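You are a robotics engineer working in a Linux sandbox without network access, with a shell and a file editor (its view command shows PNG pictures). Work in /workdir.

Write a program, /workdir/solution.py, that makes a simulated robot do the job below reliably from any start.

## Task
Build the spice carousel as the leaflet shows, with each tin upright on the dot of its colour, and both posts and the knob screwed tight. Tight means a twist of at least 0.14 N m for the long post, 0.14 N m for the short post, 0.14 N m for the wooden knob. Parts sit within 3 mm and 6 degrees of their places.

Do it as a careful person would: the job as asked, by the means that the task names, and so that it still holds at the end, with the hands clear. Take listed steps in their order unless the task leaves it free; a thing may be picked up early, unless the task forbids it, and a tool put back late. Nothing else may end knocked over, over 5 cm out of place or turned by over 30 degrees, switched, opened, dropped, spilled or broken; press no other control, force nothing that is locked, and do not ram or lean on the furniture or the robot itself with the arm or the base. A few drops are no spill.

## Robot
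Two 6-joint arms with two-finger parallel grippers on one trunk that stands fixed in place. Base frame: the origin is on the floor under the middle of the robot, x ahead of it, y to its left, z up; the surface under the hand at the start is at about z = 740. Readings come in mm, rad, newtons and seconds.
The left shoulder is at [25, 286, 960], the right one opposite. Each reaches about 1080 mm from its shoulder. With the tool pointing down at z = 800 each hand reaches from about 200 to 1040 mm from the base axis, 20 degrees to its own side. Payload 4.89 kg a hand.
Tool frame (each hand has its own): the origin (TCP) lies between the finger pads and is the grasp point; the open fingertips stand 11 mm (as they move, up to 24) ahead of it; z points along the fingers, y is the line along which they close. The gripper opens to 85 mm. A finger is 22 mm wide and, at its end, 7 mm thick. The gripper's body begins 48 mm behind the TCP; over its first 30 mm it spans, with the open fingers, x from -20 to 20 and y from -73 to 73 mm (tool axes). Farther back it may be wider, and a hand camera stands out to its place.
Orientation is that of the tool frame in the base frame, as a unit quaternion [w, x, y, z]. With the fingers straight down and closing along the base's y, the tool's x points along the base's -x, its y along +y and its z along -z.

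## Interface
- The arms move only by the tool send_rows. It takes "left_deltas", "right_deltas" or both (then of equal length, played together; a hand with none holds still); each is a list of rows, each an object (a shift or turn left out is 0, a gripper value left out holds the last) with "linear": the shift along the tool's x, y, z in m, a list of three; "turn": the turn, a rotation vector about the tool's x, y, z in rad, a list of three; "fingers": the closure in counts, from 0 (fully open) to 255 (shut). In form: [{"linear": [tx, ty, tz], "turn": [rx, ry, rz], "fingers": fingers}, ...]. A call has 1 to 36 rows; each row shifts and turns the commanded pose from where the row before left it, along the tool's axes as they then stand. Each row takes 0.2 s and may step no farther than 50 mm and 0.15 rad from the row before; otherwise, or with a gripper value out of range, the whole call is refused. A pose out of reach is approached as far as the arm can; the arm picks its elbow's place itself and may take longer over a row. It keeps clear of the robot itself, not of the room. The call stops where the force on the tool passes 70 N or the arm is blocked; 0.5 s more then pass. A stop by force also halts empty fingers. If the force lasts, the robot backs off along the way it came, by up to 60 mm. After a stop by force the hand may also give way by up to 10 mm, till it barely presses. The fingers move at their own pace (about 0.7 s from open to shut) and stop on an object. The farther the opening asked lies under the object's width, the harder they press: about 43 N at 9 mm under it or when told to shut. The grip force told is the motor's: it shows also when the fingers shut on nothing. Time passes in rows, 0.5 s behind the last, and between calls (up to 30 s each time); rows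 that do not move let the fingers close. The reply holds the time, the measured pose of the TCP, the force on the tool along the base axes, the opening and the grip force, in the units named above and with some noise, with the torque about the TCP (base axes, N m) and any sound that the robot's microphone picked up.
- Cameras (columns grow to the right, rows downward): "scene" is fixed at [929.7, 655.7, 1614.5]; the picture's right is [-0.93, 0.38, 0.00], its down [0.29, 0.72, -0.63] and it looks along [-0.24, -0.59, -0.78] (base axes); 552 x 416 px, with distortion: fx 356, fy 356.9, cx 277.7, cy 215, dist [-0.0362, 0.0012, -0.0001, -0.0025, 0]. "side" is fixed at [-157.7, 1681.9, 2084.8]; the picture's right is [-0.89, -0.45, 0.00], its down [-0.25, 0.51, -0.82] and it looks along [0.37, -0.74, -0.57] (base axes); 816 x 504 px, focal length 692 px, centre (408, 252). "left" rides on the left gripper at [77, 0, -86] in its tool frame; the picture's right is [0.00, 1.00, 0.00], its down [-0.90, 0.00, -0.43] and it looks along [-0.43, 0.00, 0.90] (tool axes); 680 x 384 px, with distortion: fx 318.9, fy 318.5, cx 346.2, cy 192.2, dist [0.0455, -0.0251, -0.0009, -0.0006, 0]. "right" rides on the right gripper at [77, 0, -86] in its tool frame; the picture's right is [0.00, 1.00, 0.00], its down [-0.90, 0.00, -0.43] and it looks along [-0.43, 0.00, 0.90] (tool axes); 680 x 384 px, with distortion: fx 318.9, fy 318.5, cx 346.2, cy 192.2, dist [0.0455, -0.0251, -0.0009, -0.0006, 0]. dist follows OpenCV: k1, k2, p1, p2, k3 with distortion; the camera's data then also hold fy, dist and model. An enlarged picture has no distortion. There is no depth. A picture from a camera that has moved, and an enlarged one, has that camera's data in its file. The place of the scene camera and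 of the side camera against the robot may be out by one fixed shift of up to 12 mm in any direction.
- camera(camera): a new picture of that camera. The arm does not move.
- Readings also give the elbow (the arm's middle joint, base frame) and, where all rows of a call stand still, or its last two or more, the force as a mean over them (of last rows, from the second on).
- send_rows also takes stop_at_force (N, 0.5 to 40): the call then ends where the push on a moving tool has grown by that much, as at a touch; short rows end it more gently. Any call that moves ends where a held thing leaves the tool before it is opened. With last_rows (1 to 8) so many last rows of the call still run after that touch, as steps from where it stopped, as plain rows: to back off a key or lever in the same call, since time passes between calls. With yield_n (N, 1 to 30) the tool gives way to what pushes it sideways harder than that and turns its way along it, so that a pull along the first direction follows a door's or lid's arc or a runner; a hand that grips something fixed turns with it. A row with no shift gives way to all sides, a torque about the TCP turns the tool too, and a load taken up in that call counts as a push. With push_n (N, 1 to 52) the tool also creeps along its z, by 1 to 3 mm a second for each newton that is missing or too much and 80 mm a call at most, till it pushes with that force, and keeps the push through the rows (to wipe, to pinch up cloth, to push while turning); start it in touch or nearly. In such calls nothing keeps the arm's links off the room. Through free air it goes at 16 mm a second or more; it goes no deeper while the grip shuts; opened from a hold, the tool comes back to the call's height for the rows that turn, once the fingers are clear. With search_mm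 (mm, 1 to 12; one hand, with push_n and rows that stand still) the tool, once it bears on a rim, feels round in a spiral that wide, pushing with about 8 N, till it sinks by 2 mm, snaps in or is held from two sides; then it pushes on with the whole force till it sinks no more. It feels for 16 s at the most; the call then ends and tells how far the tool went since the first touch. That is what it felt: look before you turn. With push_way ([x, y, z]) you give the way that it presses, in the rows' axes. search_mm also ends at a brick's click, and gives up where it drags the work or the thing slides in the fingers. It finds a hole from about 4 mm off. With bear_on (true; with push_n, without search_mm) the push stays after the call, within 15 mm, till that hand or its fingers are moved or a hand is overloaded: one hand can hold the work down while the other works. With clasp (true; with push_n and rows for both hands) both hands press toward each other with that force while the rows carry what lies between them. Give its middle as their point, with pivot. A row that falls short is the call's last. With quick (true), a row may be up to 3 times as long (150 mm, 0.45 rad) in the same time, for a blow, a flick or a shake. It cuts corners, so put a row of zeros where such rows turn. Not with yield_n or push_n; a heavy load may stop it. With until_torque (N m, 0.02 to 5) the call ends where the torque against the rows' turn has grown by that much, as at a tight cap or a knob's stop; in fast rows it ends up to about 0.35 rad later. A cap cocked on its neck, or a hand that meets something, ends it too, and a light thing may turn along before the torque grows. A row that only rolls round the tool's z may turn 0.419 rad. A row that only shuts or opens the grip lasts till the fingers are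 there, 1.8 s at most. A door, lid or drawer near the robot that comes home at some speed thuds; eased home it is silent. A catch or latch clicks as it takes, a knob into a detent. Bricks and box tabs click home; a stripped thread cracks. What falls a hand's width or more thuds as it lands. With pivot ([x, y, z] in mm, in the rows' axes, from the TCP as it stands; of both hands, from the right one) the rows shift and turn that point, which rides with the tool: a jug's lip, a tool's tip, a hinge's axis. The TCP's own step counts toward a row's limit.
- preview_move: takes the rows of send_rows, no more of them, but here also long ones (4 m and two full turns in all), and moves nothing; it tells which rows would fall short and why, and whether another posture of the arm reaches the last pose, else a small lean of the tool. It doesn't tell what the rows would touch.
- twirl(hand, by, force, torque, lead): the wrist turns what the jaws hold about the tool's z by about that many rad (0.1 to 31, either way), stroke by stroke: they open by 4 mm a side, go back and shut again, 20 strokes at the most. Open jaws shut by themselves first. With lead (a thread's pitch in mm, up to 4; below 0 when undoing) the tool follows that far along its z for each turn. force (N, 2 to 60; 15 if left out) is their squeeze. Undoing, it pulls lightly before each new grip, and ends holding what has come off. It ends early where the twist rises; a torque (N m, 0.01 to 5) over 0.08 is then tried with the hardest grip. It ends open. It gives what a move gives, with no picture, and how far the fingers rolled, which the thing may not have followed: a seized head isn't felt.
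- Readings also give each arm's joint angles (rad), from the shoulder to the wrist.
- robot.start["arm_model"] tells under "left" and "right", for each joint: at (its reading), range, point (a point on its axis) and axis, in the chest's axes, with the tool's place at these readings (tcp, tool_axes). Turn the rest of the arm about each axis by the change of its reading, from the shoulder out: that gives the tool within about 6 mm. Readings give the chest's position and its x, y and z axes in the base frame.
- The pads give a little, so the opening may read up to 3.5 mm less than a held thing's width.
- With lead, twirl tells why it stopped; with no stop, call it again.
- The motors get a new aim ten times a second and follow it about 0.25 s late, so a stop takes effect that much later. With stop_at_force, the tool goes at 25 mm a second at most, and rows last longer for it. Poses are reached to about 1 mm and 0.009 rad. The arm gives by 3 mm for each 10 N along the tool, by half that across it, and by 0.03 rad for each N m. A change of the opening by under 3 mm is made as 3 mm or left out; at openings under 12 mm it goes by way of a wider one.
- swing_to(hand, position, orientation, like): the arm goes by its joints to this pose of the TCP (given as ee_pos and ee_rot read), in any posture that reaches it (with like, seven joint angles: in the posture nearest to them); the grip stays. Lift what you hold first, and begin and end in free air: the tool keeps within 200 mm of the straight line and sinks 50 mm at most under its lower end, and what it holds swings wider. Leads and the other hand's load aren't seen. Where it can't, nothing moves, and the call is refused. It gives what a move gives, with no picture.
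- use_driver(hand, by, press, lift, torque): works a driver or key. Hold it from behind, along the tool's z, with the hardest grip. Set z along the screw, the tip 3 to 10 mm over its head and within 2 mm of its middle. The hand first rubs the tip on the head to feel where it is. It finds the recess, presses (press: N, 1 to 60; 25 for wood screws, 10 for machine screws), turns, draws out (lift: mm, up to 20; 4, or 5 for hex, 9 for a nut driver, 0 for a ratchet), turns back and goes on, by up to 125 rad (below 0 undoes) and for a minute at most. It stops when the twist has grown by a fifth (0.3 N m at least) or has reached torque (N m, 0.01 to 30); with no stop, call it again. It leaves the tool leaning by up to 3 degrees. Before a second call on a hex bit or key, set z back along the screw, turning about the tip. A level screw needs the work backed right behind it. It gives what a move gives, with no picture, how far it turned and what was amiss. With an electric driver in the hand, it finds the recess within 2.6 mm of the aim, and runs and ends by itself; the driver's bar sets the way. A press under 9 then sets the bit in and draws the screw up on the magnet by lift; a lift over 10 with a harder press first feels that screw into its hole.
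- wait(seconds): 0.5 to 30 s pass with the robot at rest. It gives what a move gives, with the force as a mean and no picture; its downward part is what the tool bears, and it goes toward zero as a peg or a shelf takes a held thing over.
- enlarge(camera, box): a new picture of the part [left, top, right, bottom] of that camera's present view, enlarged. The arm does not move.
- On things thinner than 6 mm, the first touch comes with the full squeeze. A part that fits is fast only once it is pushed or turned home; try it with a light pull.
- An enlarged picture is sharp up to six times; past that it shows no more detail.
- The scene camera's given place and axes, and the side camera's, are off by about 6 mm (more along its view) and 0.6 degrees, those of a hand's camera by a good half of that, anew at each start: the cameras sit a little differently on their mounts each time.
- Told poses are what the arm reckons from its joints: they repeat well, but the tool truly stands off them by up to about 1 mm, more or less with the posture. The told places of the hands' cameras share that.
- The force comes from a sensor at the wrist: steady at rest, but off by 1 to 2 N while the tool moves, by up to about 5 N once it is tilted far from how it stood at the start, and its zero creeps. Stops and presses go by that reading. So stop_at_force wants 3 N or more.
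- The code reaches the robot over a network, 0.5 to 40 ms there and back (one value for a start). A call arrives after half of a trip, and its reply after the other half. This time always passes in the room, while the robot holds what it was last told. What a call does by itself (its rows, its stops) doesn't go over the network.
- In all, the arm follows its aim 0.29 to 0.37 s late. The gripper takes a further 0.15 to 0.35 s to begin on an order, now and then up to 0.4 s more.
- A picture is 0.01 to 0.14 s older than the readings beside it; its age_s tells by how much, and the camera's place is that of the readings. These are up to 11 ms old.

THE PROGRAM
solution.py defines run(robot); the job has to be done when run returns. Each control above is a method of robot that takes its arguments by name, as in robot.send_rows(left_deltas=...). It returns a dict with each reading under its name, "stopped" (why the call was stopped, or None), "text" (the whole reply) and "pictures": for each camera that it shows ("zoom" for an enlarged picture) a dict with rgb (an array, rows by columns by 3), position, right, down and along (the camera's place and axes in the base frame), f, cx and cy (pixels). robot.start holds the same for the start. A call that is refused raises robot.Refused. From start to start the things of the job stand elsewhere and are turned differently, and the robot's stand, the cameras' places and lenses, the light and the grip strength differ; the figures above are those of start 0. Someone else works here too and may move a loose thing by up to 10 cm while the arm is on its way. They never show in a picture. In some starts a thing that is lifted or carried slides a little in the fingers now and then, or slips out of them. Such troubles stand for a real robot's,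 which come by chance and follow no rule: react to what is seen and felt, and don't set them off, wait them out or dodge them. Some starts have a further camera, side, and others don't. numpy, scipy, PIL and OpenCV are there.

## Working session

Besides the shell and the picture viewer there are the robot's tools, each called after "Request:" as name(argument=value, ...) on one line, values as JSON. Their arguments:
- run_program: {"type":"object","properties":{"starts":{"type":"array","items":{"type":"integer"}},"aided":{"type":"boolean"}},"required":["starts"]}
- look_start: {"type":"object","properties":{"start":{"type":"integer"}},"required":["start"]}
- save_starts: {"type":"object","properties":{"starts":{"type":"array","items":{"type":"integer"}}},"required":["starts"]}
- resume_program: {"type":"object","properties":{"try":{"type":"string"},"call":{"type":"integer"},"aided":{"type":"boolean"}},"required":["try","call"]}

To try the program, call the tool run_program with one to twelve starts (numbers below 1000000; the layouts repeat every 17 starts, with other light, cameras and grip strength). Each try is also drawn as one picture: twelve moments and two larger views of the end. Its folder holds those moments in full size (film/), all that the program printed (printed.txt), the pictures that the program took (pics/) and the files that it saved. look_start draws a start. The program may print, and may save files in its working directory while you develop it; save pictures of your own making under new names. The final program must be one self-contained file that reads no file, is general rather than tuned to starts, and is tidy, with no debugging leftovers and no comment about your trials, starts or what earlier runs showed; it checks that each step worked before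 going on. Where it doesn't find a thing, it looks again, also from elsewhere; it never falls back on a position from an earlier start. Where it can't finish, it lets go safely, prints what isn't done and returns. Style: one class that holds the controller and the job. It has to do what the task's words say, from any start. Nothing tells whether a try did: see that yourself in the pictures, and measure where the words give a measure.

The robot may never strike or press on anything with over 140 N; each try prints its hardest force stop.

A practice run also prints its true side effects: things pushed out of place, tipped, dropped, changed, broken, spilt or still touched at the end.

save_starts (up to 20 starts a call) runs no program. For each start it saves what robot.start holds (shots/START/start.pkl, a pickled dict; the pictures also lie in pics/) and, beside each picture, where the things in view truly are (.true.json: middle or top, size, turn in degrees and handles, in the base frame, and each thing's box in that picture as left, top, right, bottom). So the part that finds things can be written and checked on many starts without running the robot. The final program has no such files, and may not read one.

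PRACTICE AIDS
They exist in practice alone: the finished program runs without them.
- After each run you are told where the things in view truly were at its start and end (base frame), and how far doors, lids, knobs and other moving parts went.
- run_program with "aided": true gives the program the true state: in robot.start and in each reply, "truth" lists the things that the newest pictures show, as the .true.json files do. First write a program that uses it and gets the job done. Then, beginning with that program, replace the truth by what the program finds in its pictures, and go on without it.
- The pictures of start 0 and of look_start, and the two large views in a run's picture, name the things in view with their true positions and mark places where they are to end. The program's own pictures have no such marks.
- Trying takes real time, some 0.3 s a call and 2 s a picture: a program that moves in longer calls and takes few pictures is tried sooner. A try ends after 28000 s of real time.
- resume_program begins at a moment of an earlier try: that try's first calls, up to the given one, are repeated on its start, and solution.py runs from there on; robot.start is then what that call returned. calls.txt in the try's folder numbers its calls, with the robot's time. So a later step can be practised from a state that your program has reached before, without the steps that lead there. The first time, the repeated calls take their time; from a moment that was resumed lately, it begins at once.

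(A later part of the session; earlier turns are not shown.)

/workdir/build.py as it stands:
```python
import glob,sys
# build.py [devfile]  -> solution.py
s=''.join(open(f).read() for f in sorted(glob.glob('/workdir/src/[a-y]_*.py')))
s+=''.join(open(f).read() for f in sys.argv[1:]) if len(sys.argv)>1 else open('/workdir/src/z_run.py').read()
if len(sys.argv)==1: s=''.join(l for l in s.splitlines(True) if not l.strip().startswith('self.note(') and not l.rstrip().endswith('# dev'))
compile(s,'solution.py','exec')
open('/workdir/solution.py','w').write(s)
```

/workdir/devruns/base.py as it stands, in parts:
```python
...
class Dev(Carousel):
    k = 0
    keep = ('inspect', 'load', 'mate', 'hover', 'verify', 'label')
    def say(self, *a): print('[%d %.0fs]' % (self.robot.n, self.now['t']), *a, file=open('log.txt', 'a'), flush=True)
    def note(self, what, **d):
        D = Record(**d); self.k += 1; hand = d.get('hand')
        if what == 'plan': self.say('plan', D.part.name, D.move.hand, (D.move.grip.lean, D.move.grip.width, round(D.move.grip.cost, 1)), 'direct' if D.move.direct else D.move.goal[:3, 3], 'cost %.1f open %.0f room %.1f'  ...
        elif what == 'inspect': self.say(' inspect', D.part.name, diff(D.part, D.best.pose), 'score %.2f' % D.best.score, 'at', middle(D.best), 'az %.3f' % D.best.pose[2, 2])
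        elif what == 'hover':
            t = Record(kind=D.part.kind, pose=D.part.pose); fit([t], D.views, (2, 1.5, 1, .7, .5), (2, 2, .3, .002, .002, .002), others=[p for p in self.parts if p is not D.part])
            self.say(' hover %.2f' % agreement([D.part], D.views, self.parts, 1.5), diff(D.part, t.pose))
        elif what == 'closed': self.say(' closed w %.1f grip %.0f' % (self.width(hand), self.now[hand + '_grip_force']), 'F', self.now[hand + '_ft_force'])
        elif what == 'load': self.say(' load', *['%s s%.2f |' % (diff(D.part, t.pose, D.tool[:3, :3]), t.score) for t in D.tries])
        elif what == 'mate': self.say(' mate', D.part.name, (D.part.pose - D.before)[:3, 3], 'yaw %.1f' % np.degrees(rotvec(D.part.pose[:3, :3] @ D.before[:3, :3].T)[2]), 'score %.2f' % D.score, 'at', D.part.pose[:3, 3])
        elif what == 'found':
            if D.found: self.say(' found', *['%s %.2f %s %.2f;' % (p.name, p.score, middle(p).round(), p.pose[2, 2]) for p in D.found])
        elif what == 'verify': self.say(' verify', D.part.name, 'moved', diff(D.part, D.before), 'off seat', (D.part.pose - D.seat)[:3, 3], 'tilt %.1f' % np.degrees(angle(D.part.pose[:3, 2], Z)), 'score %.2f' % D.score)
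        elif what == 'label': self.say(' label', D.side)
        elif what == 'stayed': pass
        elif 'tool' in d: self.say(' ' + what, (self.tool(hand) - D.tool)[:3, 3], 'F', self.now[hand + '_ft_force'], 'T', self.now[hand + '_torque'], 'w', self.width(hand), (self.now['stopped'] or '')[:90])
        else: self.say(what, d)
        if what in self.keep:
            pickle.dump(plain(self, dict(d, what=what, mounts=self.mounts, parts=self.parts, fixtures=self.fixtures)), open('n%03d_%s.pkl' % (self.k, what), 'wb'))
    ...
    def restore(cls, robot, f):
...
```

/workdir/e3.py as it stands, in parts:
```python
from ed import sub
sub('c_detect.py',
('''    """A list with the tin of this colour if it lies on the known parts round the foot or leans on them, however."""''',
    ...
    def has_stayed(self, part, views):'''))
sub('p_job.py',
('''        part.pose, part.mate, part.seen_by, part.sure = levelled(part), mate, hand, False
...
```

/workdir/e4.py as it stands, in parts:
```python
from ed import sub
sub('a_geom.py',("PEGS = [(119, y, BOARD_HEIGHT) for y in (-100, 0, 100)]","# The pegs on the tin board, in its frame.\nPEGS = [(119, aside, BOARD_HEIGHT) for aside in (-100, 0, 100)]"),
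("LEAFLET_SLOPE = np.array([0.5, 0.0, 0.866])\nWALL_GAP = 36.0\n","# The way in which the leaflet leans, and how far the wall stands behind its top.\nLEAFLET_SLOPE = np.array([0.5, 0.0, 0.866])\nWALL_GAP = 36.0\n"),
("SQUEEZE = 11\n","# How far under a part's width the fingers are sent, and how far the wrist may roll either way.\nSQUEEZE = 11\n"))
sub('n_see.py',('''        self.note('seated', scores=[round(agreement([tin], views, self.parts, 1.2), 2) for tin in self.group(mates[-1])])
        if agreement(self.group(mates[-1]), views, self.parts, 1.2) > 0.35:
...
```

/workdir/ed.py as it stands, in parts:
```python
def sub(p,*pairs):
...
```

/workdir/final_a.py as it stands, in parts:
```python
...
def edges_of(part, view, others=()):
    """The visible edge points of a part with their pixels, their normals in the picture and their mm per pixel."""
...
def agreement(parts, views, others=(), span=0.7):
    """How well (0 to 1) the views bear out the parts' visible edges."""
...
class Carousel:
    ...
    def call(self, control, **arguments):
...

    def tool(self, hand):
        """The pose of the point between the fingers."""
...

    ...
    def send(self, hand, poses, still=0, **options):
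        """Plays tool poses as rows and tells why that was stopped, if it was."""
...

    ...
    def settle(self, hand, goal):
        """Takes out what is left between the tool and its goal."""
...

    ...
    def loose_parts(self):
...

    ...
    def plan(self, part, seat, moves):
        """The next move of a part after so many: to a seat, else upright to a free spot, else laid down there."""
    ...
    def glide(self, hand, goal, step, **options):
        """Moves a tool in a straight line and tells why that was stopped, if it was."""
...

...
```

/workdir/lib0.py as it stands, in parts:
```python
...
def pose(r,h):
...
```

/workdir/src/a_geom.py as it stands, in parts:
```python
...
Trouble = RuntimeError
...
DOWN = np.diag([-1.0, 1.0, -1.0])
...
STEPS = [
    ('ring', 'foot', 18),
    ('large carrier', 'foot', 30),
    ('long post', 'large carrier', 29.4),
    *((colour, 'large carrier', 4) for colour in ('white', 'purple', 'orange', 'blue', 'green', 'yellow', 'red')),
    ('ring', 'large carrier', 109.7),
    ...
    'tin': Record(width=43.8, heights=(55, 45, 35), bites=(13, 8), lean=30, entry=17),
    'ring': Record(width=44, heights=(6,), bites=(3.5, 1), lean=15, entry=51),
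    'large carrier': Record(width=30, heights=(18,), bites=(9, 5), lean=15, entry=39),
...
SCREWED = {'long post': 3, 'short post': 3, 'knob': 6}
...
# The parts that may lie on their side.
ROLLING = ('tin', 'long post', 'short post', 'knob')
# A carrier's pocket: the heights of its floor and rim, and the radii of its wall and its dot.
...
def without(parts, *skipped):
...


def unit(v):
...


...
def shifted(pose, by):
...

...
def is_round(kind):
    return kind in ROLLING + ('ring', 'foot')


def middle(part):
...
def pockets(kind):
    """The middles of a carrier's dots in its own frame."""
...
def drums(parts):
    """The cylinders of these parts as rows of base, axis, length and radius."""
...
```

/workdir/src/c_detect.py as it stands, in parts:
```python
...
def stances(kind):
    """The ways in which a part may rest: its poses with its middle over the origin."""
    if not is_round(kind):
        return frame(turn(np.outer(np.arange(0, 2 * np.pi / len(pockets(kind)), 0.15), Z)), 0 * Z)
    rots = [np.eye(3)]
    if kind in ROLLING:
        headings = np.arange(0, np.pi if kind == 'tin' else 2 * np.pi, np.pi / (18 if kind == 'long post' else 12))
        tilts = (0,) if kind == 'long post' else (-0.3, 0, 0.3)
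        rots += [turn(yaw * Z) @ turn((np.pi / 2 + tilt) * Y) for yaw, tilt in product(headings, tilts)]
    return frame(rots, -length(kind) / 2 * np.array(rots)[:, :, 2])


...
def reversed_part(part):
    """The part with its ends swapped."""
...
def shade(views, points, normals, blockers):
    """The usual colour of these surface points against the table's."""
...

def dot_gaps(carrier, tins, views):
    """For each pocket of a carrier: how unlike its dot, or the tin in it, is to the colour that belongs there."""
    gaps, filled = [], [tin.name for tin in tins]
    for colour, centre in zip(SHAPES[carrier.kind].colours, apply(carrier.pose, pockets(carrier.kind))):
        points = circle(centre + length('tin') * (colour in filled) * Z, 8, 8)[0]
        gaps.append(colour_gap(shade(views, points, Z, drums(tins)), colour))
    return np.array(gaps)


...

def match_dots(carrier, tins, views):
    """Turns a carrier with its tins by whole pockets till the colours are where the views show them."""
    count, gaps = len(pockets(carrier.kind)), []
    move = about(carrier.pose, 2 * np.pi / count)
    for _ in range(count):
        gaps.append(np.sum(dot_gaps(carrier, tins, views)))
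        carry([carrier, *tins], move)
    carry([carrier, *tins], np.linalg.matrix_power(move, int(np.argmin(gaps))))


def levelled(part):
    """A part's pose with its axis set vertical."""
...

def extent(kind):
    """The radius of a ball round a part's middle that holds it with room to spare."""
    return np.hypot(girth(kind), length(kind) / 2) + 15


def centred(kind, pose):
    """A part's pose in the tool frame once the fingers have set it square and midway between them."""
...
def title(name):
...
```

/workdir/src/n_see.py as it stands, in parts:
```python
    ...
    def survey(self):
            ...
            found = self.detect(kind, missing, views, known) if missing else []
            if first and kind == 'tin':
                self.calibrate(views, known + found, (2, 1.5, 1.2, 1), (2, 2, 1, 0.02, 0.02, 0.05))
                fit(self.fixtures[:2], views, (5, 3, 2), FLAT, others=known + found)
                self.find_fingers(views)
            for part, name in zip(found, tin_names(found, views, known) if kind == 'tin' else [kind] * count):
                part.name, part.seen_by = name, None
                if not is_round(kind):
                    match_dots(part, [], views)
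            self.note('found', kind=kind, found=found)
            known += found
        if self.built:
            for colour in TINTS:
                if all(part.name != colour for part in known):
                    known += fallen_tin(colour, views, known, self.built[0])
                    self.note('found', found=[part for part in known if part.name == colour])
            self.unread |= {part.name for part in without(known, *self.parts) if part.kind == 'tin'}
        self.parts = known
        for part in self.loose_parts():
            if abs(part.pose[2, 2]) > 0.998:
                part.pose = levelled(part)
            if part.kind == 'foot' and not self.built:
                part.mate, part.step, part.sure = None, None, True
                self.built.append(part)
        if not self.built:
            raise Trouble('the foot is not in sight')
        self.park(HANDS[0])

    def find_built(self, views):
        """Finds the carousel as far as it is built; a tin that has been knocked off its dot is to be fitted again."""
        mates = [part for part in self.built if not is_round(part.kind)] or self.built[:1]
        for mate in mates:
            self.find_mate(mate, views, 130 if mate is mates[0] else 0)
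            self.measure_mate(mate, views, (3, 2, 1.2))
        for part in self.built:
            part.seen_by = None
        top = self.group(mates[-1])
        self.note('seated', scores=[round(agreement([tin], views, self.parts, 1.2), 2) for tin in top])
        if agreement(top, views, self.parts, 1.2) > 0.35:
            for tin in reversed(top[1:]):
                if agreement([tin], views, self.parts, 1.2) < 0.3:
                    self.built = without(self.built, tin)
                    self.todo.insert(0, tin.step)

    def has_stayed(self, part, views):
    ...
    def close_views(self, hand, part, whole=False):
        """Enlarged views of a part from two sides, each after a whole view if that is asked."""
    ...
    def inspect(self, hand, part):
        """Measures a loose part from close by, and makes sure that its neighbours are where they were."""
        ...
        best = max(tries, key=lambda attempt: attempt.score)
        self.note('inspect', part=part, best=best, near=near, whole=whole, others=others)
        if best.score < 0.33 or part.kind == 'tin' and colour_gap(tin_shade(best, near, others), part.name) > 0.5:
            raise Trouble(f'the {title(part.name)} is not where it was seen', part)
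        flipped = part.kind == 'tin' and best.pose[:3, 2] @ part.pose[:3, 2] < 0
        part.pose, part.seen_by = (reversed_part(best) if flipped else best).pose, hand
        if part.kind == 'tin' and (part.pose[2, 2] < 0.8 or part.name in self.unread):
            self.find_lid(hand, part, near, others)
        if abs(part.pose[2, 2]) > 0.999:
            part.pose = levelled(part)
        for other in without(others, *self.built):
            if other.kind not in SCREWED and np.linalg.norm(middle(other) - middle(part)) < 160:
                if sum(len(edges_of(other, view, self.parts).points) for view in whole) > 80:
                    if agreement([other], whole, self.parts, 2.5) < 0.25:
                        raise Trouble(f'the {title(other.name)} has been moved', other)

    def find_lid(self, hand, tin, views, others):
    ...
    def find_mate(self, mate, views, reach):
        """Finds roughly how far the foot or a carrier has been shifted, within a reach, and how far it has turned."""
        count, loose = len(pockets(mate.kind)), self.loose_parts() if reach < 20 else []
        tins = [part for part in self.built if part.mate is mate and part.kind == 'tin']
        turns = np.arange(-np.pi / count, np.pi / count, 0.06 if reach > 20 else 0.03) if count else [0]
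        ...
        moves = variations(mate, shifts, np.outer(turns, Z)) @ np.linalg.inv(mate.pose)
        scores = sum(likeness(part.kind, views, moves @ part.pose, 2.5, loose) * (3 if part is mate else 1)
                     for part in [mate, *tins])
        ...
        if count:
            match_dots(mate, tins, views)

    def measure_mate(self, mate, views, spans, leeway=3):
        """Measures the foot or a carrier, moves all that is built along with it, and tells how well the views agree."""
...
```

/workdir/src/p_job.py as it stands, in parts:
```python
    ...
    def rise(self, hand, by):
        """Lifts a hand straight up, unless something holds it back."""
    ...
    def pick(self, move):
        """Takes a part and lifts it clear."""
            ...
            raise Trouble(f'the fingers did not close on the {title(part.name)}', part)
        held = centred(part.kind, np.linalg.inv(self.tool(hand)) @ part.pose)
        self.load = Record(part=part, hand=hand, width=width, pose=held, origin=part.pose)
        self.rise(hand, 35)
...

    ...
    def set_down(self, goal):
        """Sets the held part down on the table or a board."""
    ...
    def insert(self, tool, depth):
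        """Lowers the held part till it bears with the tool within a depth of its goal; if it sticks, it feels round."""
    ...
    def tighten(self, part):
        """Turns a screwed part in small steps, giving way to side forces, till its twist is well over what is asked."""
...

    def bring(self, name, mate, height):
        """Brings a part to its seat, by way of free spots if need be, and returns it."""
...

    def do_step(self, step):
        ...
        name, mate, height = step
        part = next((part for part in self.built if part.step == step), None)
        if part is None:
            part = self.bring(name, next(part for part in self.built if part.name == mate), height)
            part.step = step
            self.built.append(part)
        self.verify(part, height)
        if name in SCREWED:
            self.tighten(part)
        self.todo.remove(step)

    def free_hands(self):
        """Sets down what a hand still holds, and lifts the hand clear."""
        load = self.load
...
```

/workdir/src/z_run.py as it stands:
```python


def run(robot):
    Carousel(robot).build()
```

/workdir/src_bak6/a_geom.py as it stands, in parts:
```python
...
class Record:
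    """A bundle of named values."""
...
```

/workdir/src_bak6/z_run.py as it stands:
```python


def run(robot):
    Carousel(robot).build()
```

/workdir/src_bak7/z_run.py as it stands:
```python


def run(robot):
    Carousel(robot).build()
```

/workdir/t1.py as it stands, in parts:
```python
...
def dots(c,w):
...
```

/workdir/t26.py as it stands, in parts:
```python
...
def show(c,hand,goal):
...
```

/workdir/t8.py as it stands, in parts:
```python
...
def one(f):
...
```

```bash
cd /workdir
cat > devruns/r6.py <<'EOF'
def tins(c):
    r = c.robot.enlarge(camera='right', box=[170, 96, 510, 288])
    tr = r['truth']; tr = tr['things'] if isinstance(tr, dict) else tr
    return {t['name']: np.array([*t['centre'], t['tilt'], t['yaw']]) for t in tr if ('tin' in t['name'] and abs(t['centre'][2] - 810) < 12) or 'foot' in t['name'] or 'large' in t['name']}
def kick(a, b):
    return 'n%d ' % len(b) + ' '.join('%s%s' % (k[:3], (b[k] - a[k]).astype(int).tolist()) for k in a if k in b and np.abs(a[k] - b[k]).max() > 1)
def run(robot):
    c = Dev.restore(robot, '/workdir/runs/024_start137/state_11.pkl'); h = 'left'
    c.now = dict(c.call('wait', seconds=0.5)); c.offsets[h] = np.eye(4)
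    T0 = c.tool(h); seat = shifted(T0, (933.0 - T0[2, 3]) * Z + [-.7, -.5, 0])
    before = tins(c)
    w = lambda: np.array([*c.call('wait', seconds=1.0)[h + '_mean force'], *c.now[h + '_torque']])
    c.settle(h, shifted(seat, 45 * Z)); zero = w()
    c.glide(h, shifted(seat, 12 * Z), 1.5, stop_at_force=5)
    c.say('in', (c.tool(h) - seat)[:3, 3], w() - zero, kick(before, tins(c)))
    for d in ((1, 1), (-1, -1), (1, -1), (-1, 1), (1, 0), (-1, 0)):
        d = unit(np.array([*d, 0.]))
        for i in range(7):
            c.send(h, shifted(c.tool(h), 0.4 * d)[None], still=2)
            f = w() - zero; now = tins(c)
            c.say(d[:2], (c.tool(h) - seat)[:3, 3], f, kick(before, now)); before = now
            if np.hypot(*f[:2]) > 7: break
EOF
python build.py devruns/base.py devruns/r6.py
```

```text
(no output)
```

Request:
resume_program(try="028_start188", call=569, aided=true)

```text
start 188: the program ran to its end; ended at 1239 s after 135 calls; force stops 0; side effects: sc carrier1 is still touched; picture: runs/032_start188/film.png
truly, at the start (base frame, mm): carousel foot middle [769.0, 199.0, 775.0], turned -152.0 degrees; bearing ring middle [797.0, 389.0, 755.0], turned 85.0 degrees; red spice tin middle [495.0, -97.0, 775.0], turned -46.0 degrees; yellow spice tin middle [608.0, 31.0, 784.0], turned -90.0 degrees; green spice tin middle [756.0, 31.0, 784.0], turned -90.0 degrees; blue spice tin middle [470.0, -189.0, 775.0], turned 176.0 degrees; orange spice tin middle [756.0, -117.0, 784.0], turned -90.0 degrees; purple spice tin middle [756.0, -43.0, 784.0], turned -90.0 degrees; white spice tin middle [684.0, -290.0, 762.0], turned -175.0 degrees; large carrier middle [786.0, 578.0, 762.0], turned -90.0 degrees; bearing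 ring middle [507.0, 534.0, 746.0], turned -169.0 degrees; pink spice tin middle [682.0, -117.0, 784.0], turned -90.0 degrees; teal spice tin middle [689.0, 43.0, 784.0], turned 100.0 degrees; brown spice tin middle [500.0, -15.0, 775.0], turned 24.0 degrees; grey spice tin middle [682.0, -43.0, 784.0], turned -90.0 degrees; beige spice tin middle [756.0, -191.0, 784.0], turned -90.0 degrees
truly, at the end (base frame, mm): carousel foot middle [770.0, 199.0, 775.0], turned -152.0 degrees; red spice tin middle [556.0, 196.0, 762.0], turned -80.0 degrees; yellow spice tin middle [699.0, 177.0, 809.0], turned -80.0 degrees; green spice tin middle [743.0, 130.0, 809.0], turned -53.0 degrees; blue spice tin middle [808.0, 133.0, 809.0], turned 127.0 degrees; orange spice tin middle [845.0, 187.0, 809.0], turned -88.0 degrees; purple spice tin middle [826.0, 249.0, 809.0], turned -47.0 degrees; white spice tin middle [764.0, 274.0, 809.0], turned -27.0 degrees; large carrier middle [770.0, 199.0, 783.0], turned -124.0 degrees; bearing ring middle [770.0, 198.0, 886.0], turned 156.0 degrees; pink spice tin middle [682.0, -117.0, 784.0], turned -90.0 degrees; teal spice tin middle [689.0, 43.0, 784.0], turned 100.0 degrees; brown spice tin middle [500.0, -15.0, 775.0], turned 24.0 degrees; grey spice tin middle [682.0, -43.0, 784.0], turned -90.0 degrees; beige spice tin middle [756.0, -191.0, 784.0], turned -90.0 degrees; small carrier middle [770.0, 198.0, 916.0], turned -99.0 degrees
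```

```bash
cd /workdir && cut -c1-200 runs/032_start188/log.txt
```

```text
[553 1120s] in [ 0.3 -0.1 11.9] [ 0.74 -0.33  0.4   0.03 -0.01  0.01] n9 
[556 1123s] [0.71 0.71] [ 0.3 -0.1 11.9] [ 0.72 -0.33  0.42  0.01  0.07  0.02] n9 
[559 1126s] [0.71 0.71] [ 0.4  0.2 11.6] [-1.51 -1.79  1.09  0.01  0.09  0.02] n8 yel[-1, 3, 0, 0, 1] gre[-3, 1, 0, 0, -8] blu[-1, -1, 0, 0, 6] ora[1, -2, 0, 0, 2] pur[2, -2, 0, 0, -1] whi[2, 0, 0, 0,
[562 1129s] [0.71 0.71] [ 0.4  0.3 11.6] [-1.57 -1.73  0.94  0.07  0.1   0.  ] n8 
[565 1132s] [0.71 0.71] [ 0.4  0.3 11.5] [-1.56 -1.65  0.77  0.04  0.09  0.01] n8 
[568 1134s] [0.71 0.71] [ 0.5  0.3 11.5] [-1.59 -1.65  0.64  0.03  0.07  0.01] n8 
[571 1137s] [0.71 0.71] [ 0.7  0.3 11.4] [-4.87 -2.7   0.38  0.08  0.2   0.  ] n8 
[574 1140s] [0.71 0.71] [ 0.7  0.4 11.4] [-4.73 -2.72  0.37  0.01  0.19  0.02] n8 
[577 1143s] [-0.71 -0.71] [ 0.8  0.4 11.4] [-4.61 -2.75  0.36 -0.02  0.16  0.02] n8 
[580 1146s] [-0.71 -0.71] [ 0.5  0.7 11.3] [-2.25 -2.49 -0.2  -0.01  0.17  0.03] n8 
[583 1149s] [-0.71 -0.71] [ 0.5  0.7 11.4] [-2.26 -2.37 -0.12  0.02  0.12  0.02] n8 
[586 1151s] [-0.71 -0.71] [ 0.5  0.7 11.4] [-2.25 -2.22 -0.04  0.03  0.13  0.02] n8 
[589 1154s] [-0.71 -0.71] [ 0.5  0.4 11.7] [ 0.12 -0.17 -0.06  0.02  0.08  0.02] n8 
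[592 1157s] [-0.71 -0.71] [ 0.5  0.4 11.7] [ 0.14 -0.09  0.06  0.05  0.11  0.01] n8 
[595 1160s] [-0.71 -0.71] [-0.1 -0.4 11.5] [ 0.35  0.21  0.39 -0.01 -0.03  0.02] n8 
[598 1163s] [ 0.71 -0.71] [-0.1 -0.4 11.5] [ 0.3   0.24  0.36 -0.02  0.    0.02] n8 
[601 1166s] [ 0.71 -0.71] [ 0.3 -0.5 11.8] [-0.7   2.18 -0.29  0.06  0.07  0.01] n8 
[604 1168s] [ 0.71 -0.71] [ 0.5 -0.5 11.6] [-1.33  2.52  1.08  0.11  0.1   0.  ] n8 
[607 1171s] [ 0.71 -0.71] [ 0.5 -0.5 11.5] [-1.23  2.51  0.91  0.09  0.11  0.01] n8 
[610 1174s] [ 0.71 -0.71] [ 0.7 -0.7 11.2] [-2.97  4.07  0.22  0.12  0.13 -0.01] n8 
[613 1177s] [ 0.71 -0.71] [ 0.7 -0.7 11.2] [-2.88  4.    0.21  0.13  0.14 -0.01] n8 
[616 1180s] [ 0.71 -0.71] [ 0.7 -0.8 11.2] [-2.79  3.93  0.19  0.09  0.14  0.  ] n8 
[619 1182s] [-0.71  0.71] [ 0.7 -0.8 11.2] [-2.73  3.87  0.16  0.16  0.19 -0.01] n8 
[622 1185s] [-0.71  0.71] [ 0.8 -0.8 11.2] [-2.68  3.78  0.16  0.12  0.14 -0.01] n8 
[625 1188s] [-0.71  0.71] [ 0.7 -0.7 11.3] [-1.52  2.47 -0.23  0.06  0.11  0.01] n8 
[628 1191s] [-0.71  0.71] [ 0.7 -0.8 11.3] [-1.46  2.47 -0.27  0.11  0.12  0.  ] n8 
[631 1194s] [-0.71  0.71] [ 0.4 -0.6 12.1] [ 0.15  0.43 -0.32  0.05  0.09  0.01] n8 
[634 1196s] [-0.71  0.71] [ 0.4 -0.6 11.7] [ 0.47  0.1  -0.01  0.05  0.01  0.  ] n8 
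[637 1199s] [-0.71  0.71] [ 0.4 -0.6 11.7] [ 0.48  0.05 -0.08  0.03  0.05  0.01] n8 
[640 1202s] [1. 0.] [ 0.4 -0.6 11.6] [ 0.49  0.   -0.16  0.05  0.09  0.  ] n8 
[643 1205s] [1. 0.] [ 0.4 -0.6 11.6] [ 0.55  0.03 -0.11  0.    0.08  0.01] n8 
[646 1208s] [1. 0.] [ 0.9 -0.1 11.4] [-1.41  1.03 -1.05  0.02  0.14  0.01] n8 
[649 1210s] [1. 0.] [ 1.   0.  11.4] [-2.8   0.3  -0.73  0.05  0.22  0.01] n8 
[652 1213s] [1. 0.] [ 1.   0.  11.4] [-2.71  0.33 -0.69  0.03  0.22  0.02] n8 
[655 1216s] [1. 0.] [ 1.  -0.1 11.4] [-2.61  0.33 -0.72 -0.01  0.24  0.03] n8 
[658 1219s] [1. 0.] [ 1.3 -0.1 11.3] [-6.89  0.48 -0.21  0.02  0.38  0.03] n8 
[661 1222s] [-1.  0.] [ 1.1 -0.1 11.4] [-3.15  0.26 -0.53 -0.02  0.24  0.03] n8 
[664 1224s] [-1.  0.] [ 1.2 -0.1 11.3] [-3.09  0.24 -0.59  0.04  0.23  0.02] n8 
[667 1227s] [-1.  0.] [ 1.2 -0.1 11.3] [-3.02  0.21 -0.63  0.01  0.2   0.02] n8 
[670 1230s] [-1.  0.] [ 1.   0.  11.8] [ 0.11  0.04 -1.05  0.05  0.16  0.01] n8 
[673 1233s] [-1.  0.] [ 1.   0.  11.9] [ 0.2   0.04 -0.93 -0.01  0.15  0.02] n8 
[676 1236s] [-1.  0.] [ 1.   0.  11.9] [ 0.23  0.03 -0.93  0.    0.14  0.02] n8 
[679 1239s] [-1.  0.] [ 0.4 -0.5 11.5] [ 1.11  0.96 -0.52  0.01  0.09  0.01] n8 
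```

```bash
cd /workdir; sed -n 2p runs/031_start188/log.txt | cut -c1-700; cat runs/028_start188/printed.txt; ls runs/028_start188/pics | grep zoom.png | sort -n | tail -75 | head -45 | tr '\n' ' '; sed -n 455,556p runs/028_start188/calls.txt | awk '{printf "%s:%s:%s ",$1,$2,substr($4,1,4)}'
```

```text
[546 1108s] {'carousel foot': array([769., 199., 775.,   0.]), 'red spice tin': array([706., 240., 809.,   0.]), 'yellow spice tin': array([699., 174., 809.,   0.]), 'green spice tin': array([745., 129., 809.,   0.]), 'blue spice tin': array([809., 134., 809.,   0.]), 'orange spice tin': array([844., 190., 809.,   0.]), 'purple spice tin': array([823., 252., 809.,   0.]), 'white spice tin': array([762., 274., 809.,   0.])}
The long post is tight at 0.21 N m.
The short post is tight at 0.20 N m.
The knob is tight at 0.20 N m.
The carousel is built, and both posts and the knob are tight.
640_zoom.png 641_zoom.png 645_zoom.png 656_zoom.png 666_zoom.png 667_zoom.png 670_zoom.png 671_zoom.png 675_zoom.png 684_zoom.png 685_zoom.png 701_zoom.png 704_zoom.png 708_zoom.png 764_zoom.png 765_zoom.png 768_zoom.png 769_zoom.png 773_zoom.png 784_zoom.png 785_zoom.png 796_zoom.png 799_zoom.png 802_zoom.png 803_zoom.png 806_zoom.png 807_zoom.png 811_zoom.png 820_zoom.png 821_zoom.png 833_zoom.png 836_zoom.png 839_zoom.png 840_zoom.png 843_zoom.png 844_zoom.png 848_zoom.png 858_zoom.png 859_zoom.png 870_zoom.png 873_zoom.png 877_zoom.png 878_zoom.png 881_zoom.png 882_zoom.png 455:896.3:enla 456:896.4:enla 457:898.6:send 458:899.9:send 459:901.2:send 460:902.5:send 461:907.3:send 462:909.0:send 463:911.9:send 464:912.1:prev 465:914.2:send 466:916.1:send 467:916.1:enla 468:916.1:prev 469:921.6:send 470:921.6:enla 471:926.6:prev 472:930.3:send 473:930.3:enla 474:930.4:enla 475:930.4:prev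 476:935.9:send 477:935.9:enla 478:936.0:enla 479:942.1:send 480:942.1:prev 481:944.2:send 482:944.2:enla 483:948.2:send 484:949.5:send 485:950.8:send 486:952.1:send 487:954.0:send 488:957.1:send 489:957.1:prev 490:964.5:send 491:964.5:enla 492:964.6:enla 493:966.8:send 494:968.1:send 495:969.4:send 496:970.7:send 497:975.3:send 498:977.0:send 499:979.9:send 500:980.1:prev 501:985.5:send 502:987.4:send 503:987.4:enla 504:987.4:prev 505:992.9:send 506:992.9:enla 507:996.3:prev 508:1000.8:send 509:1000.8:enla 510:1000.8:enla 511:1000.9:prev 512:1006.4:send 513:1006.4:enla 514:1006.5:enla 515:1011.1:send 516:1011.1:prev 517:1014.8:send 518:1014.8:enla 519:1018.8:send 520:1020.1:send 521:1021.4:send 522:1022.7:send 523:1024.6:send 524:1027.7:send 525:1027.8:prev 526:1035.5:send 527:1035.5:enla 528:1035.7:enla 529:1037.7:send 530:1039.0:send 531:1040.3:send 532:1041.6:send 533:1047.3:send 534:1051.2:send 535:1052.9:send 536:1057.2:send 537:1057.3:prev 538:1059.2:send 539:1061.1:send 540:1061.1:enla 541:1061.1:prev 542:1066.6:send 543:1066.6:enla 544:1067.7:prev 545:1070.6:send 546:1070.6:enla 547:1070.7:enla 548:1070.7:prev 549:1076.2:send 550:1076.2:enla 551:1076.3:enla 552:1078.9:send 553:1079.0:prev 554:1081.8:send 555:1081.8:enla 556:1085.8:send 
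```

```bash
cd /workdir && python - <<'EOF'
import cv2,numpy as np
ims=[]
for k in (503,506,540,543,565,577):
    im=cv2.imread('runs/028_start188/pics/%d_zoom.png'%k)
    im=cv2.resize(im,(680,384),interpolation=cv2.INTER_AREA)[::-1,::-1].copy(); cv2.putText(im,str(k),(4,16),0,.6,(0,255,255),2); ims.append(im)
cv2.imwrite('m1.png',np.vstack([np.hstack(ims[i:i+2]) for i in (0,2,4)]))
EOF
```

```text
[ WARN:0@0.006] global loadsave.cpp:275 findDecoder imread_('runs/028_start188/pics/503_zoom.png'): can't open/read file: check file path/integrity
Traceback (most recent call last):
  File "<stdin>", line 5, in <module>
cv2.error: OpenCV(4.12.0) /io/opencv/modules/imgproc/src/resize.cpp:4208: error: (-215:Assertion failed) !ssize.empty() in function 'resize'
```

View /workdir/m1.png

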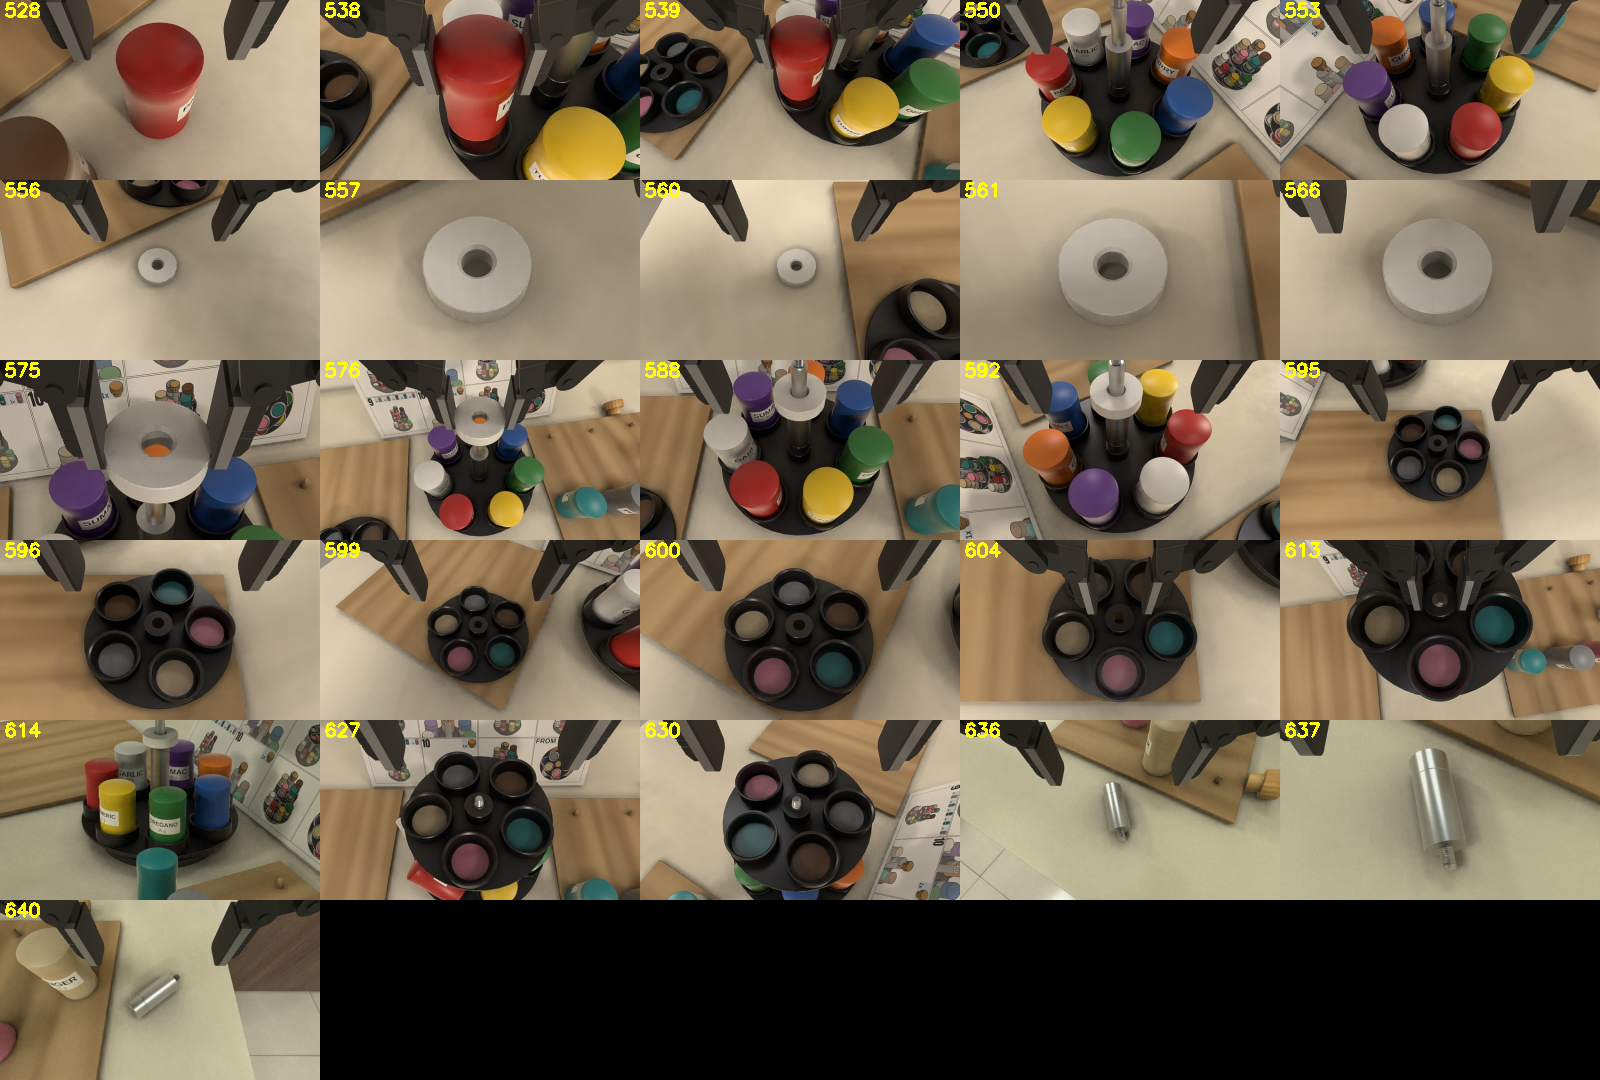

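```bash
cd /workdir
cp -r src src_bak8; cat runs/028_start190/printed.txt | cut -c1-150; ls runs/028_start190/pics | grep zoom.png | sort -n | tr '\n' ' ' | sed 's/_zoom.png//g' | cut -c1-700; cat t27.py; python t33.py runs/028_start190 105 150 4
```

```text
Setback with the ring: the left hand did not arrive: stopped in row 8 (left hand): the held thing left the tool; the commanded pose is now the measure
Setback with the ring: the ring is not where it was seen.
Setback with the ring: the ring is not where it was seen.
Setback with the ring: the ring is not where it was seen.
Setback with the ring: the ring is not where it was seen.
Setback with the ring: the ring is not where it was seen.
Setback with the ring: the ring is not where it was seen.
Stopped: the ring is not where it was seen. Not done: ring, large carrier, long post, white tin, purple tin, orange tin, blue tin, green tin, yellow t
003 009 013 019 022 026 029 033 037 040 044 047 051 057 060 064 067 071 074 078 081 085 094 098 102 103 106 107 112 130 134 137 140 144 147 150 153 157 163 166 169 172 176 179 182 185 189 197 200 203 204 208 209 213 216 220 223 226 229 232 236 239 245 249 252 255 258 261 265 268 271 279 282 285 286 289 290 298 301 305 308 311 314 317 320 323 329 332 335 338 341 345 348 351 354 362 365 368 369 372 373 381 384 387 390 393 396 400 403 406 411 414 417 420 424 427 430 433 436 444 447 450 451 454 455 459 462 465 469 472 475 478 481 484 490 493 497 500 503 506 509 512 515 523 526 529 530 533 534 541 544 548 551 554 557 560 563 566 571 574 577 581 584 587 590 593 596 603 606 610 611 614 615 
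from dev import *
import sys,time,resource
def rss(): return resource.getrusage(resource.RUSAGE_SELF).ru_maxrss//1024
d='runs/'+sys.argv[1]
START=pickle.load(open('shots/0/start.pkl','rb'))
c=Carousel(Record(start=START)); n=loadnote(sorted(glob.glob(d+'/n*.pkl'))[0])
print('base',rss()); a,vs=runsurvey(d,c.mounts); print('views',rss())
c.fixtures=n.fixtures[:3]; c.tour=lambda:vs; c.park=lambda h:None; c.find_fingers=lambda v:None; t=time.time()
c.note=lambda w,**k:print(k['kind'],rss(),'%.0fs'%(time.time()-t),*['%s %.2f'%(p.name[:5],p.score) for p in k['found']])
c.survey()
```

```bash
cd /workdir && python t33.py runs/028_start190 203 209 2
```

```text
(no output)
```

View /workdir/m1.png

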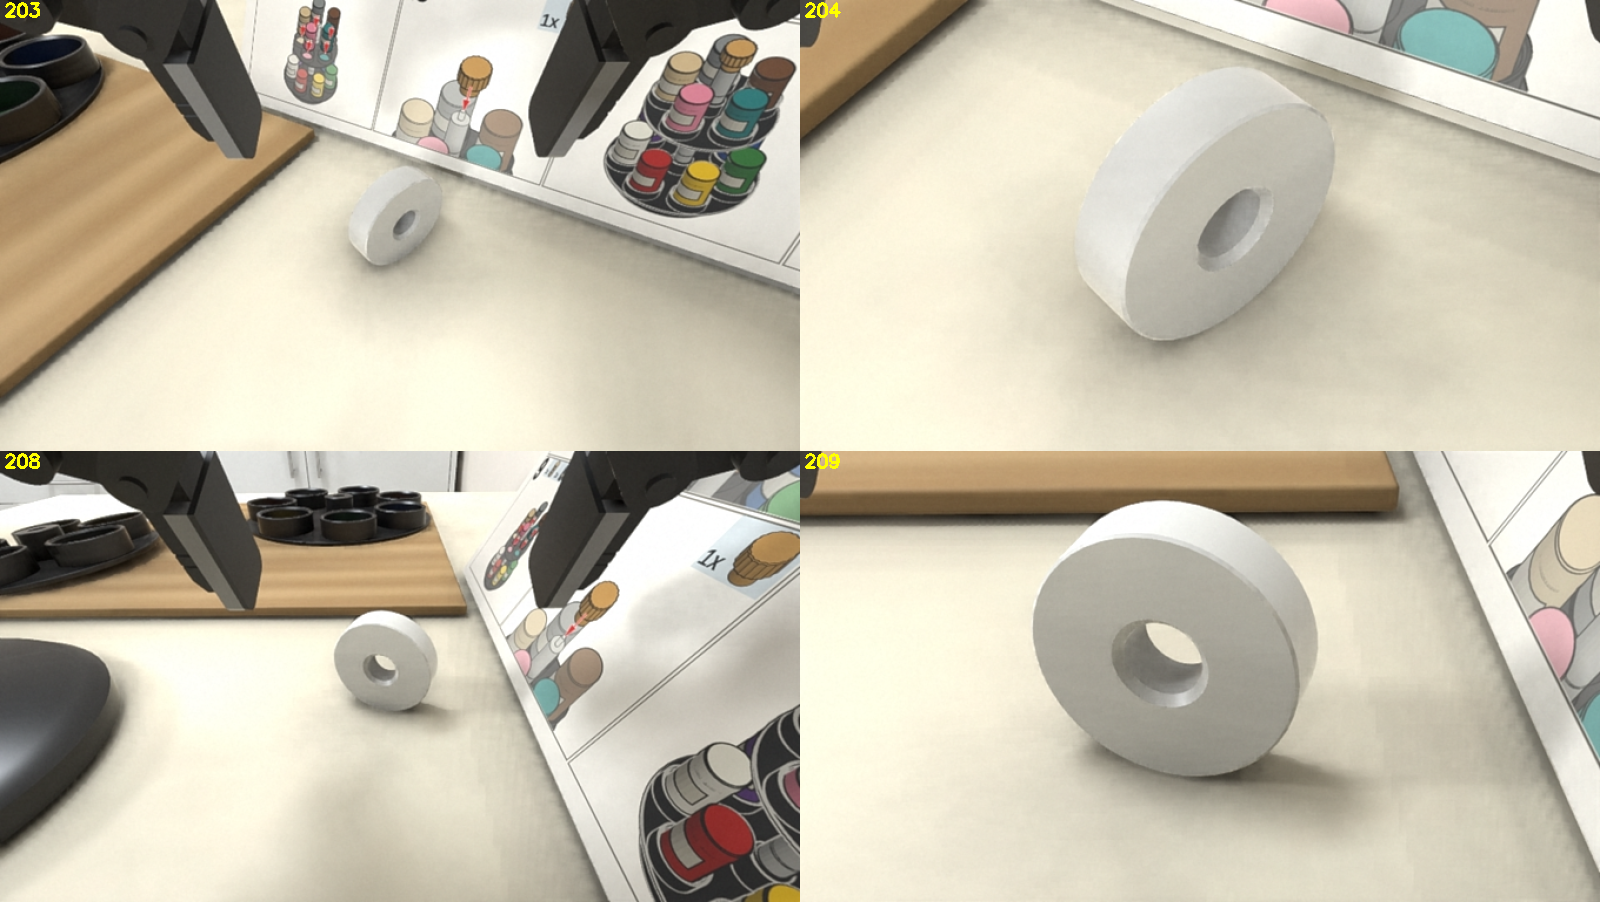

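```bash
cd /workdir && python - <<'EOF'
from ed import sub
sub('a_geom.py',
 ("'ring': Record(width=44, heights=(6,),", "'ring': Record(width=44, heights=(6, 10),"),
 ("ROLLING = ('tin', 'long post', 'short post', 'knob')", "ROLLING = ('tin', 'ring', 'long post', 'short post', 'knob')"),
 ("return kind in ROLLING + ('ring', 'foot')", "return kind in ROLLING + ('foot',)"))
sub('c_detect.py',
 ("""    rots = [np.eye(3)]
    if kind in ROLLING:
        headings = np.arange(0, np.pi if kind == 'tin' else 2 * np.pi, np.pi / (18 if kind == 'long post' else 12))
        tilts = (0,) if kind == 'long post' else (-0.3, 0, 0.3)
""", """    rots = [np.eye(3), DOWN] if kind == 'knob' else [np.eye(3)]
    if kind in ROLLING:
        headings = np.arange(0, 2 * np.pi if kind in SCREWED else np.pi, np.pi / (18 if kind == 'long post' else 12))
        tilts = (0,) if kind in ('ring', 'long post') else (-0.3, 0, 0.3)
"""),
 ("""def dot_gaps(carrier, tins, views):""", """def dot_gaps(carrier, tins, views, above):"""),
 ("shade(views, points, Z, drums(tins))", "shade(views, points, Z, drums(tins + above))"),
 ("def match_dots(carrier, tins, views):", "def match_dots(carrier, tins, views, above):"),
 ("np.sum(dot_gaps(carrier, tins, views))", "np.sum(dot_gaps(carrier, tins, views, above))"),
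 ("""def extent(kind):""", '''def tidied(part):
    """A loose part's pose, levelled if it stands; a ring's top is the face that is turned to the robot's chest."""
    if part.kind == 'ring' and part.pose[:3, 2] @ (1000 * Z - middle(part)) < 0:
        part = reversed_part(part)
    return levelled(part) if abs(part.pose[2, 2]) > 0.998 else part.pose


def extent(kind):'''))
sub('n_see.py',
 ("match_dots(part, [], views)", "match_dots(part, [], views, [])"),
 ("""            if abs(part.pose[2, 2]) > 0.998:
                part.pose = levelled(part)
""", """            part.pose = tidied(part)
"""),
 ("""        if abs(part.pose[2, 2]) > 0.999:
            part.pose = levelled(part)
""", """        part.pose = tidied(part)
"""),
 ("""        top = self.group(mates[-1])
        self.note('seated', scores=[round(agreement([tin], views, self.parts, 1.2), 2) for tin in top])
        if agreement(top, views, self.parts, 1.2) > 0.35:
            for tin in reversed(top[1:]):
                if agreement([tin], views, self.parts, 1.2) < 0.3:
                    self.built = without(self.built, tin)
                    self.todo.insert(0, tin.step)
""", '''        self.find_strays(mates[-1], views)

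    def reopen(self, part):
        """Counts a fitted part as loose again, and its step as still to be done."""
        self.built = without(self.built, part)
        self.todo = sorted({*self.todo, part.step}, key=STEPS.index)

    def find_strays(self, carrier, views):
        """The tins that have left their dots on a carrier."""
        group = self.group(carrier)
        self.note('seated', scores=[(tin.name[:3], round(agreement([tin], views, self.parts, 1.2), 2), self.shown(tin, views)) for tin in group])
        strays = [tin for tin in group[1:] if agreement([tin], views, self.parts, 1.2) < 0.3]
        if agreement(without(group, *strays), views, self.parts, 1.2) < 0.35:
            return []
        for tin in strays:
            self.reopen(tin)
        return strays

    def shown(self, part, views):
        """How many of a part's edge points the views should show."""
        return sum(len(edges_of(part, view, self.parts).points) for view in views)
'''),
 ('''"""Finds the carousel as far as it is built; a tin that has been knocked off its dot is to be fitted again."""''', '''"""Finds the carousel as far as it is built, and which tins of its top tier are still in place."""'''),
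 ("""                if sum(len(edges_of(other, view, self.parts).points) for view in whole) > 80:
                    if agreement([other], whole, self.parts, 2.5) < 0.25:
                        raise Trouble(f'the {title(other.name)} has been moved', other)
""", """                if self.shown(other, whole) > 80 and agreement([other], whole, self.parts, 2.5) < 0.25:
                    raise Trouble(f'the {title(other.name)} has been moved', other)
"""),
 ("""        count, loose = len(pockets(mate.kind)), self.loose_parts() if reach < 20 else []
""", """        above = [part for part in self.built if part.pose[2, 3] > mate.pose[2, 3] + 100]
        count, others = len(pockets(mate.kind)), self.loose_parts() + above if reach < 20 else []
"""),
 ("moves @ part.pose, 2.5, loose)", "moves @ part.pose, 2.5, others)"),
 ("match_dots(mate, tins, views)", "match_dots(mate, tins, views, above)"))
sub('p_job.py',
 ('''    def bring(self, name, mate, height):''', '''    def check_tins(self, hand):
        """Makes sure that the tins that have been fitted still stand on their dots."""
        for carrier in [part for part in self.built if not is_round(part.kind)]:
            views = []
            for tin in self.group(carrier)[1:]:
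                if self.shown(tin, views) < 100:
                    views += self.close_views(hand, tin, whole=True)[::2]
            if views:
                self.find_mate(carrier, views, 3)
                self.measure_mate(carrier, views, (3, 2, 1.2))
                self.note('tins', part=carrier, views=views)
                strays = self.find_strays(carrier, views)
                if strays:
                    raise Trouble(f'the {title(strays[0].name)} has left its dot')

    def uncover(self, mate):
        """Takes off again a carrier that has been fitted over this one."""
        if mate.kind != 'large carrier' or all(part.kind != 'small carrier' for part in self.built):
            return
        top = self.built[-1]
        for _ in range(3 if top.kind == 'small carrier' else 0):
            move = self.plan(top, None, 0)
            if np.isinf(move.cost):
                break
            if top.seen_by == move.hand:
                self.pick(move)
                self.rise(move.hand, 25)
                return self.set_down(move.goal)
            self.inspect(move.hand, top)
        raise Trouble('the small carrier is in the way')

    def bring(self, name, mate, height):'''),
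 ("""        part = next((part for part in self.built if part.step == step), None)
        if part is None:
            part = self.bring(name, next(part for part in self.built if part.name == mate), height)
""", """        part = next((part for part in self.built if part.step == step), None)
        if part is None:
            mate = next(part for part in self.built if part.name == mate)
            self.uncover(mate)
            part = self.bring(name, mate, height)
"""),
 ("""            self.tighten(part)
        self.todo.remove(step)
""", """            self.tighten(part)
        if name in ('ring', 'small carrier', 'knob'):
            self.check_tins(part.seen_by)
        self.todo.remove(step)
"""),
 ("""        held = centred(part.kind, np.linalg.inv(self.tool(hand)) @ part.pose)
""", """        if any(part is other for other in self.built):
            self.reopen(part)
        held = centred(part.kind, np.linalg.inv(self.tool(hand)) @ part.pose)
"""))
EOF
cat t8.py; sed -i "s/keep = ('inspect', 'load', 'mate', 'hover', 'verify', 'label')/keep = ('inspect', 'load', 'mate', 'hover', 'verify', 'label', 'tins')/; s/elif what == 'stayed': pass/elif what in ('stayed', 'tins'): pass/" devruns/base.py; ls runs | tr '\n' ' '
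```

```text
from dev import *
import sys,time
START=pickle.load(open('shots/0/start.pkl','rb'))
def ctrl(f):
    F=pickle.load(open(f+'/found.pkl','rb'))
    c=Carousel(Record(start=START)); c.fixtures=[Record(**vars(p)) for p in F['fixtures']]; c.parts=[Record(**vars(p)) for p in F['parts']]
    for p in c.parts:
        p.name=p.name.split()[0] if p.kind=='tin' else p.kind; p.seen_by=None
        if abs(p.pose[2,2])>.998: p.pose=levelled(p)
    return c
def one(f):
    s=int(f.split('start')[1].split('/')[0])%17; c=ctrl(f); t=time.time(); out='%d:'%s
    foot=[p for p in c.parts if p.kind=='foot'][0]; c.built=[foot]
    for name,mate,h in STEPS:
        m=[p for p in c.built if p.kind==mate][0]; p=[p for p in c.parts if p.name==name and without([p],*c.built)][0]
        seat=m.pose@frame(np.eye(3),pockets(mate)[SHAPES[mate].colours.index(name)] if name in TINTS else h*Z); 
        for k in range(4):
            try: pl=c.plan(p,seat,k)
            except Trouble as e: out+=' [%s]'%str(e)[:50]; break
            if pl.cost>7 and pl.direct or k>0 and not pl.direct or pl.cost>15: out+=' %s(%s%s %.0f r%.0f)'%(name[:7],pl.hand[0],pl.grip.lean,pl.cost,pl.take.room)
            p.pose=pl.goal
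            if pl.direct: break
        p.pose=seat; c.built.append(p)
    return out.replace(', ',',')+' t %.0f'%(time.time()-t)
if __name__=='__main__':
    from multiprocessing import Pool
    cv2.setNumThreads(1)
    for o in Pool(2).imap(one,sys.argv[1:]): print(o,flush=True)
002_start0 003_start0 004_start0 004_start1 004_start2 004_start3 004_start4 004_start5 004_start6 004_start7 004_start8 005_start10 005_start11 005_start12 005_start13 005_start14 005_start15 005_start16 005_start9 006_start1 007_start1 008_start1 009_start2 009_start4 010_start17 010_start18 010_start22 010_start23 010_start24 010_start27 010_start29 010_start30 010_start31 010_start32 010_start33 011_start0 012_start0 013_start0 014_start0 015_start0 016_start0 017_start0 018_start0 019_start0 020_start15 020_start16 020_start3 020_start9 021_start100 021_start102 021_start103 021_start104 021_start105 021_start106 022_start120 022_start122 022_start123 022_start124 022_start125 022_start126 022_start127 022_start128 022_start132 022_start133 022_start134 022_start135 023_start8 024_start137 024_start139 024_start140 024_start142 024_start143 024_start144 024_start149 024_start151 025_start158 025_start162 025_start163 025_start164 025_start165 025_start167 025_start169 025_start172 026_start0 026_start10 026_start13 026_start16 026_start2 026_start3 026_start6 026_start9 027_start1 027_start11 027_start12 027_start14 027_start5 027_start8 028_start187 028_start188 028_start190 028_start191 028_start193 028_start194 028_start195 028_start202 029_start188 030_start188 031_start188 032_start188 
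```

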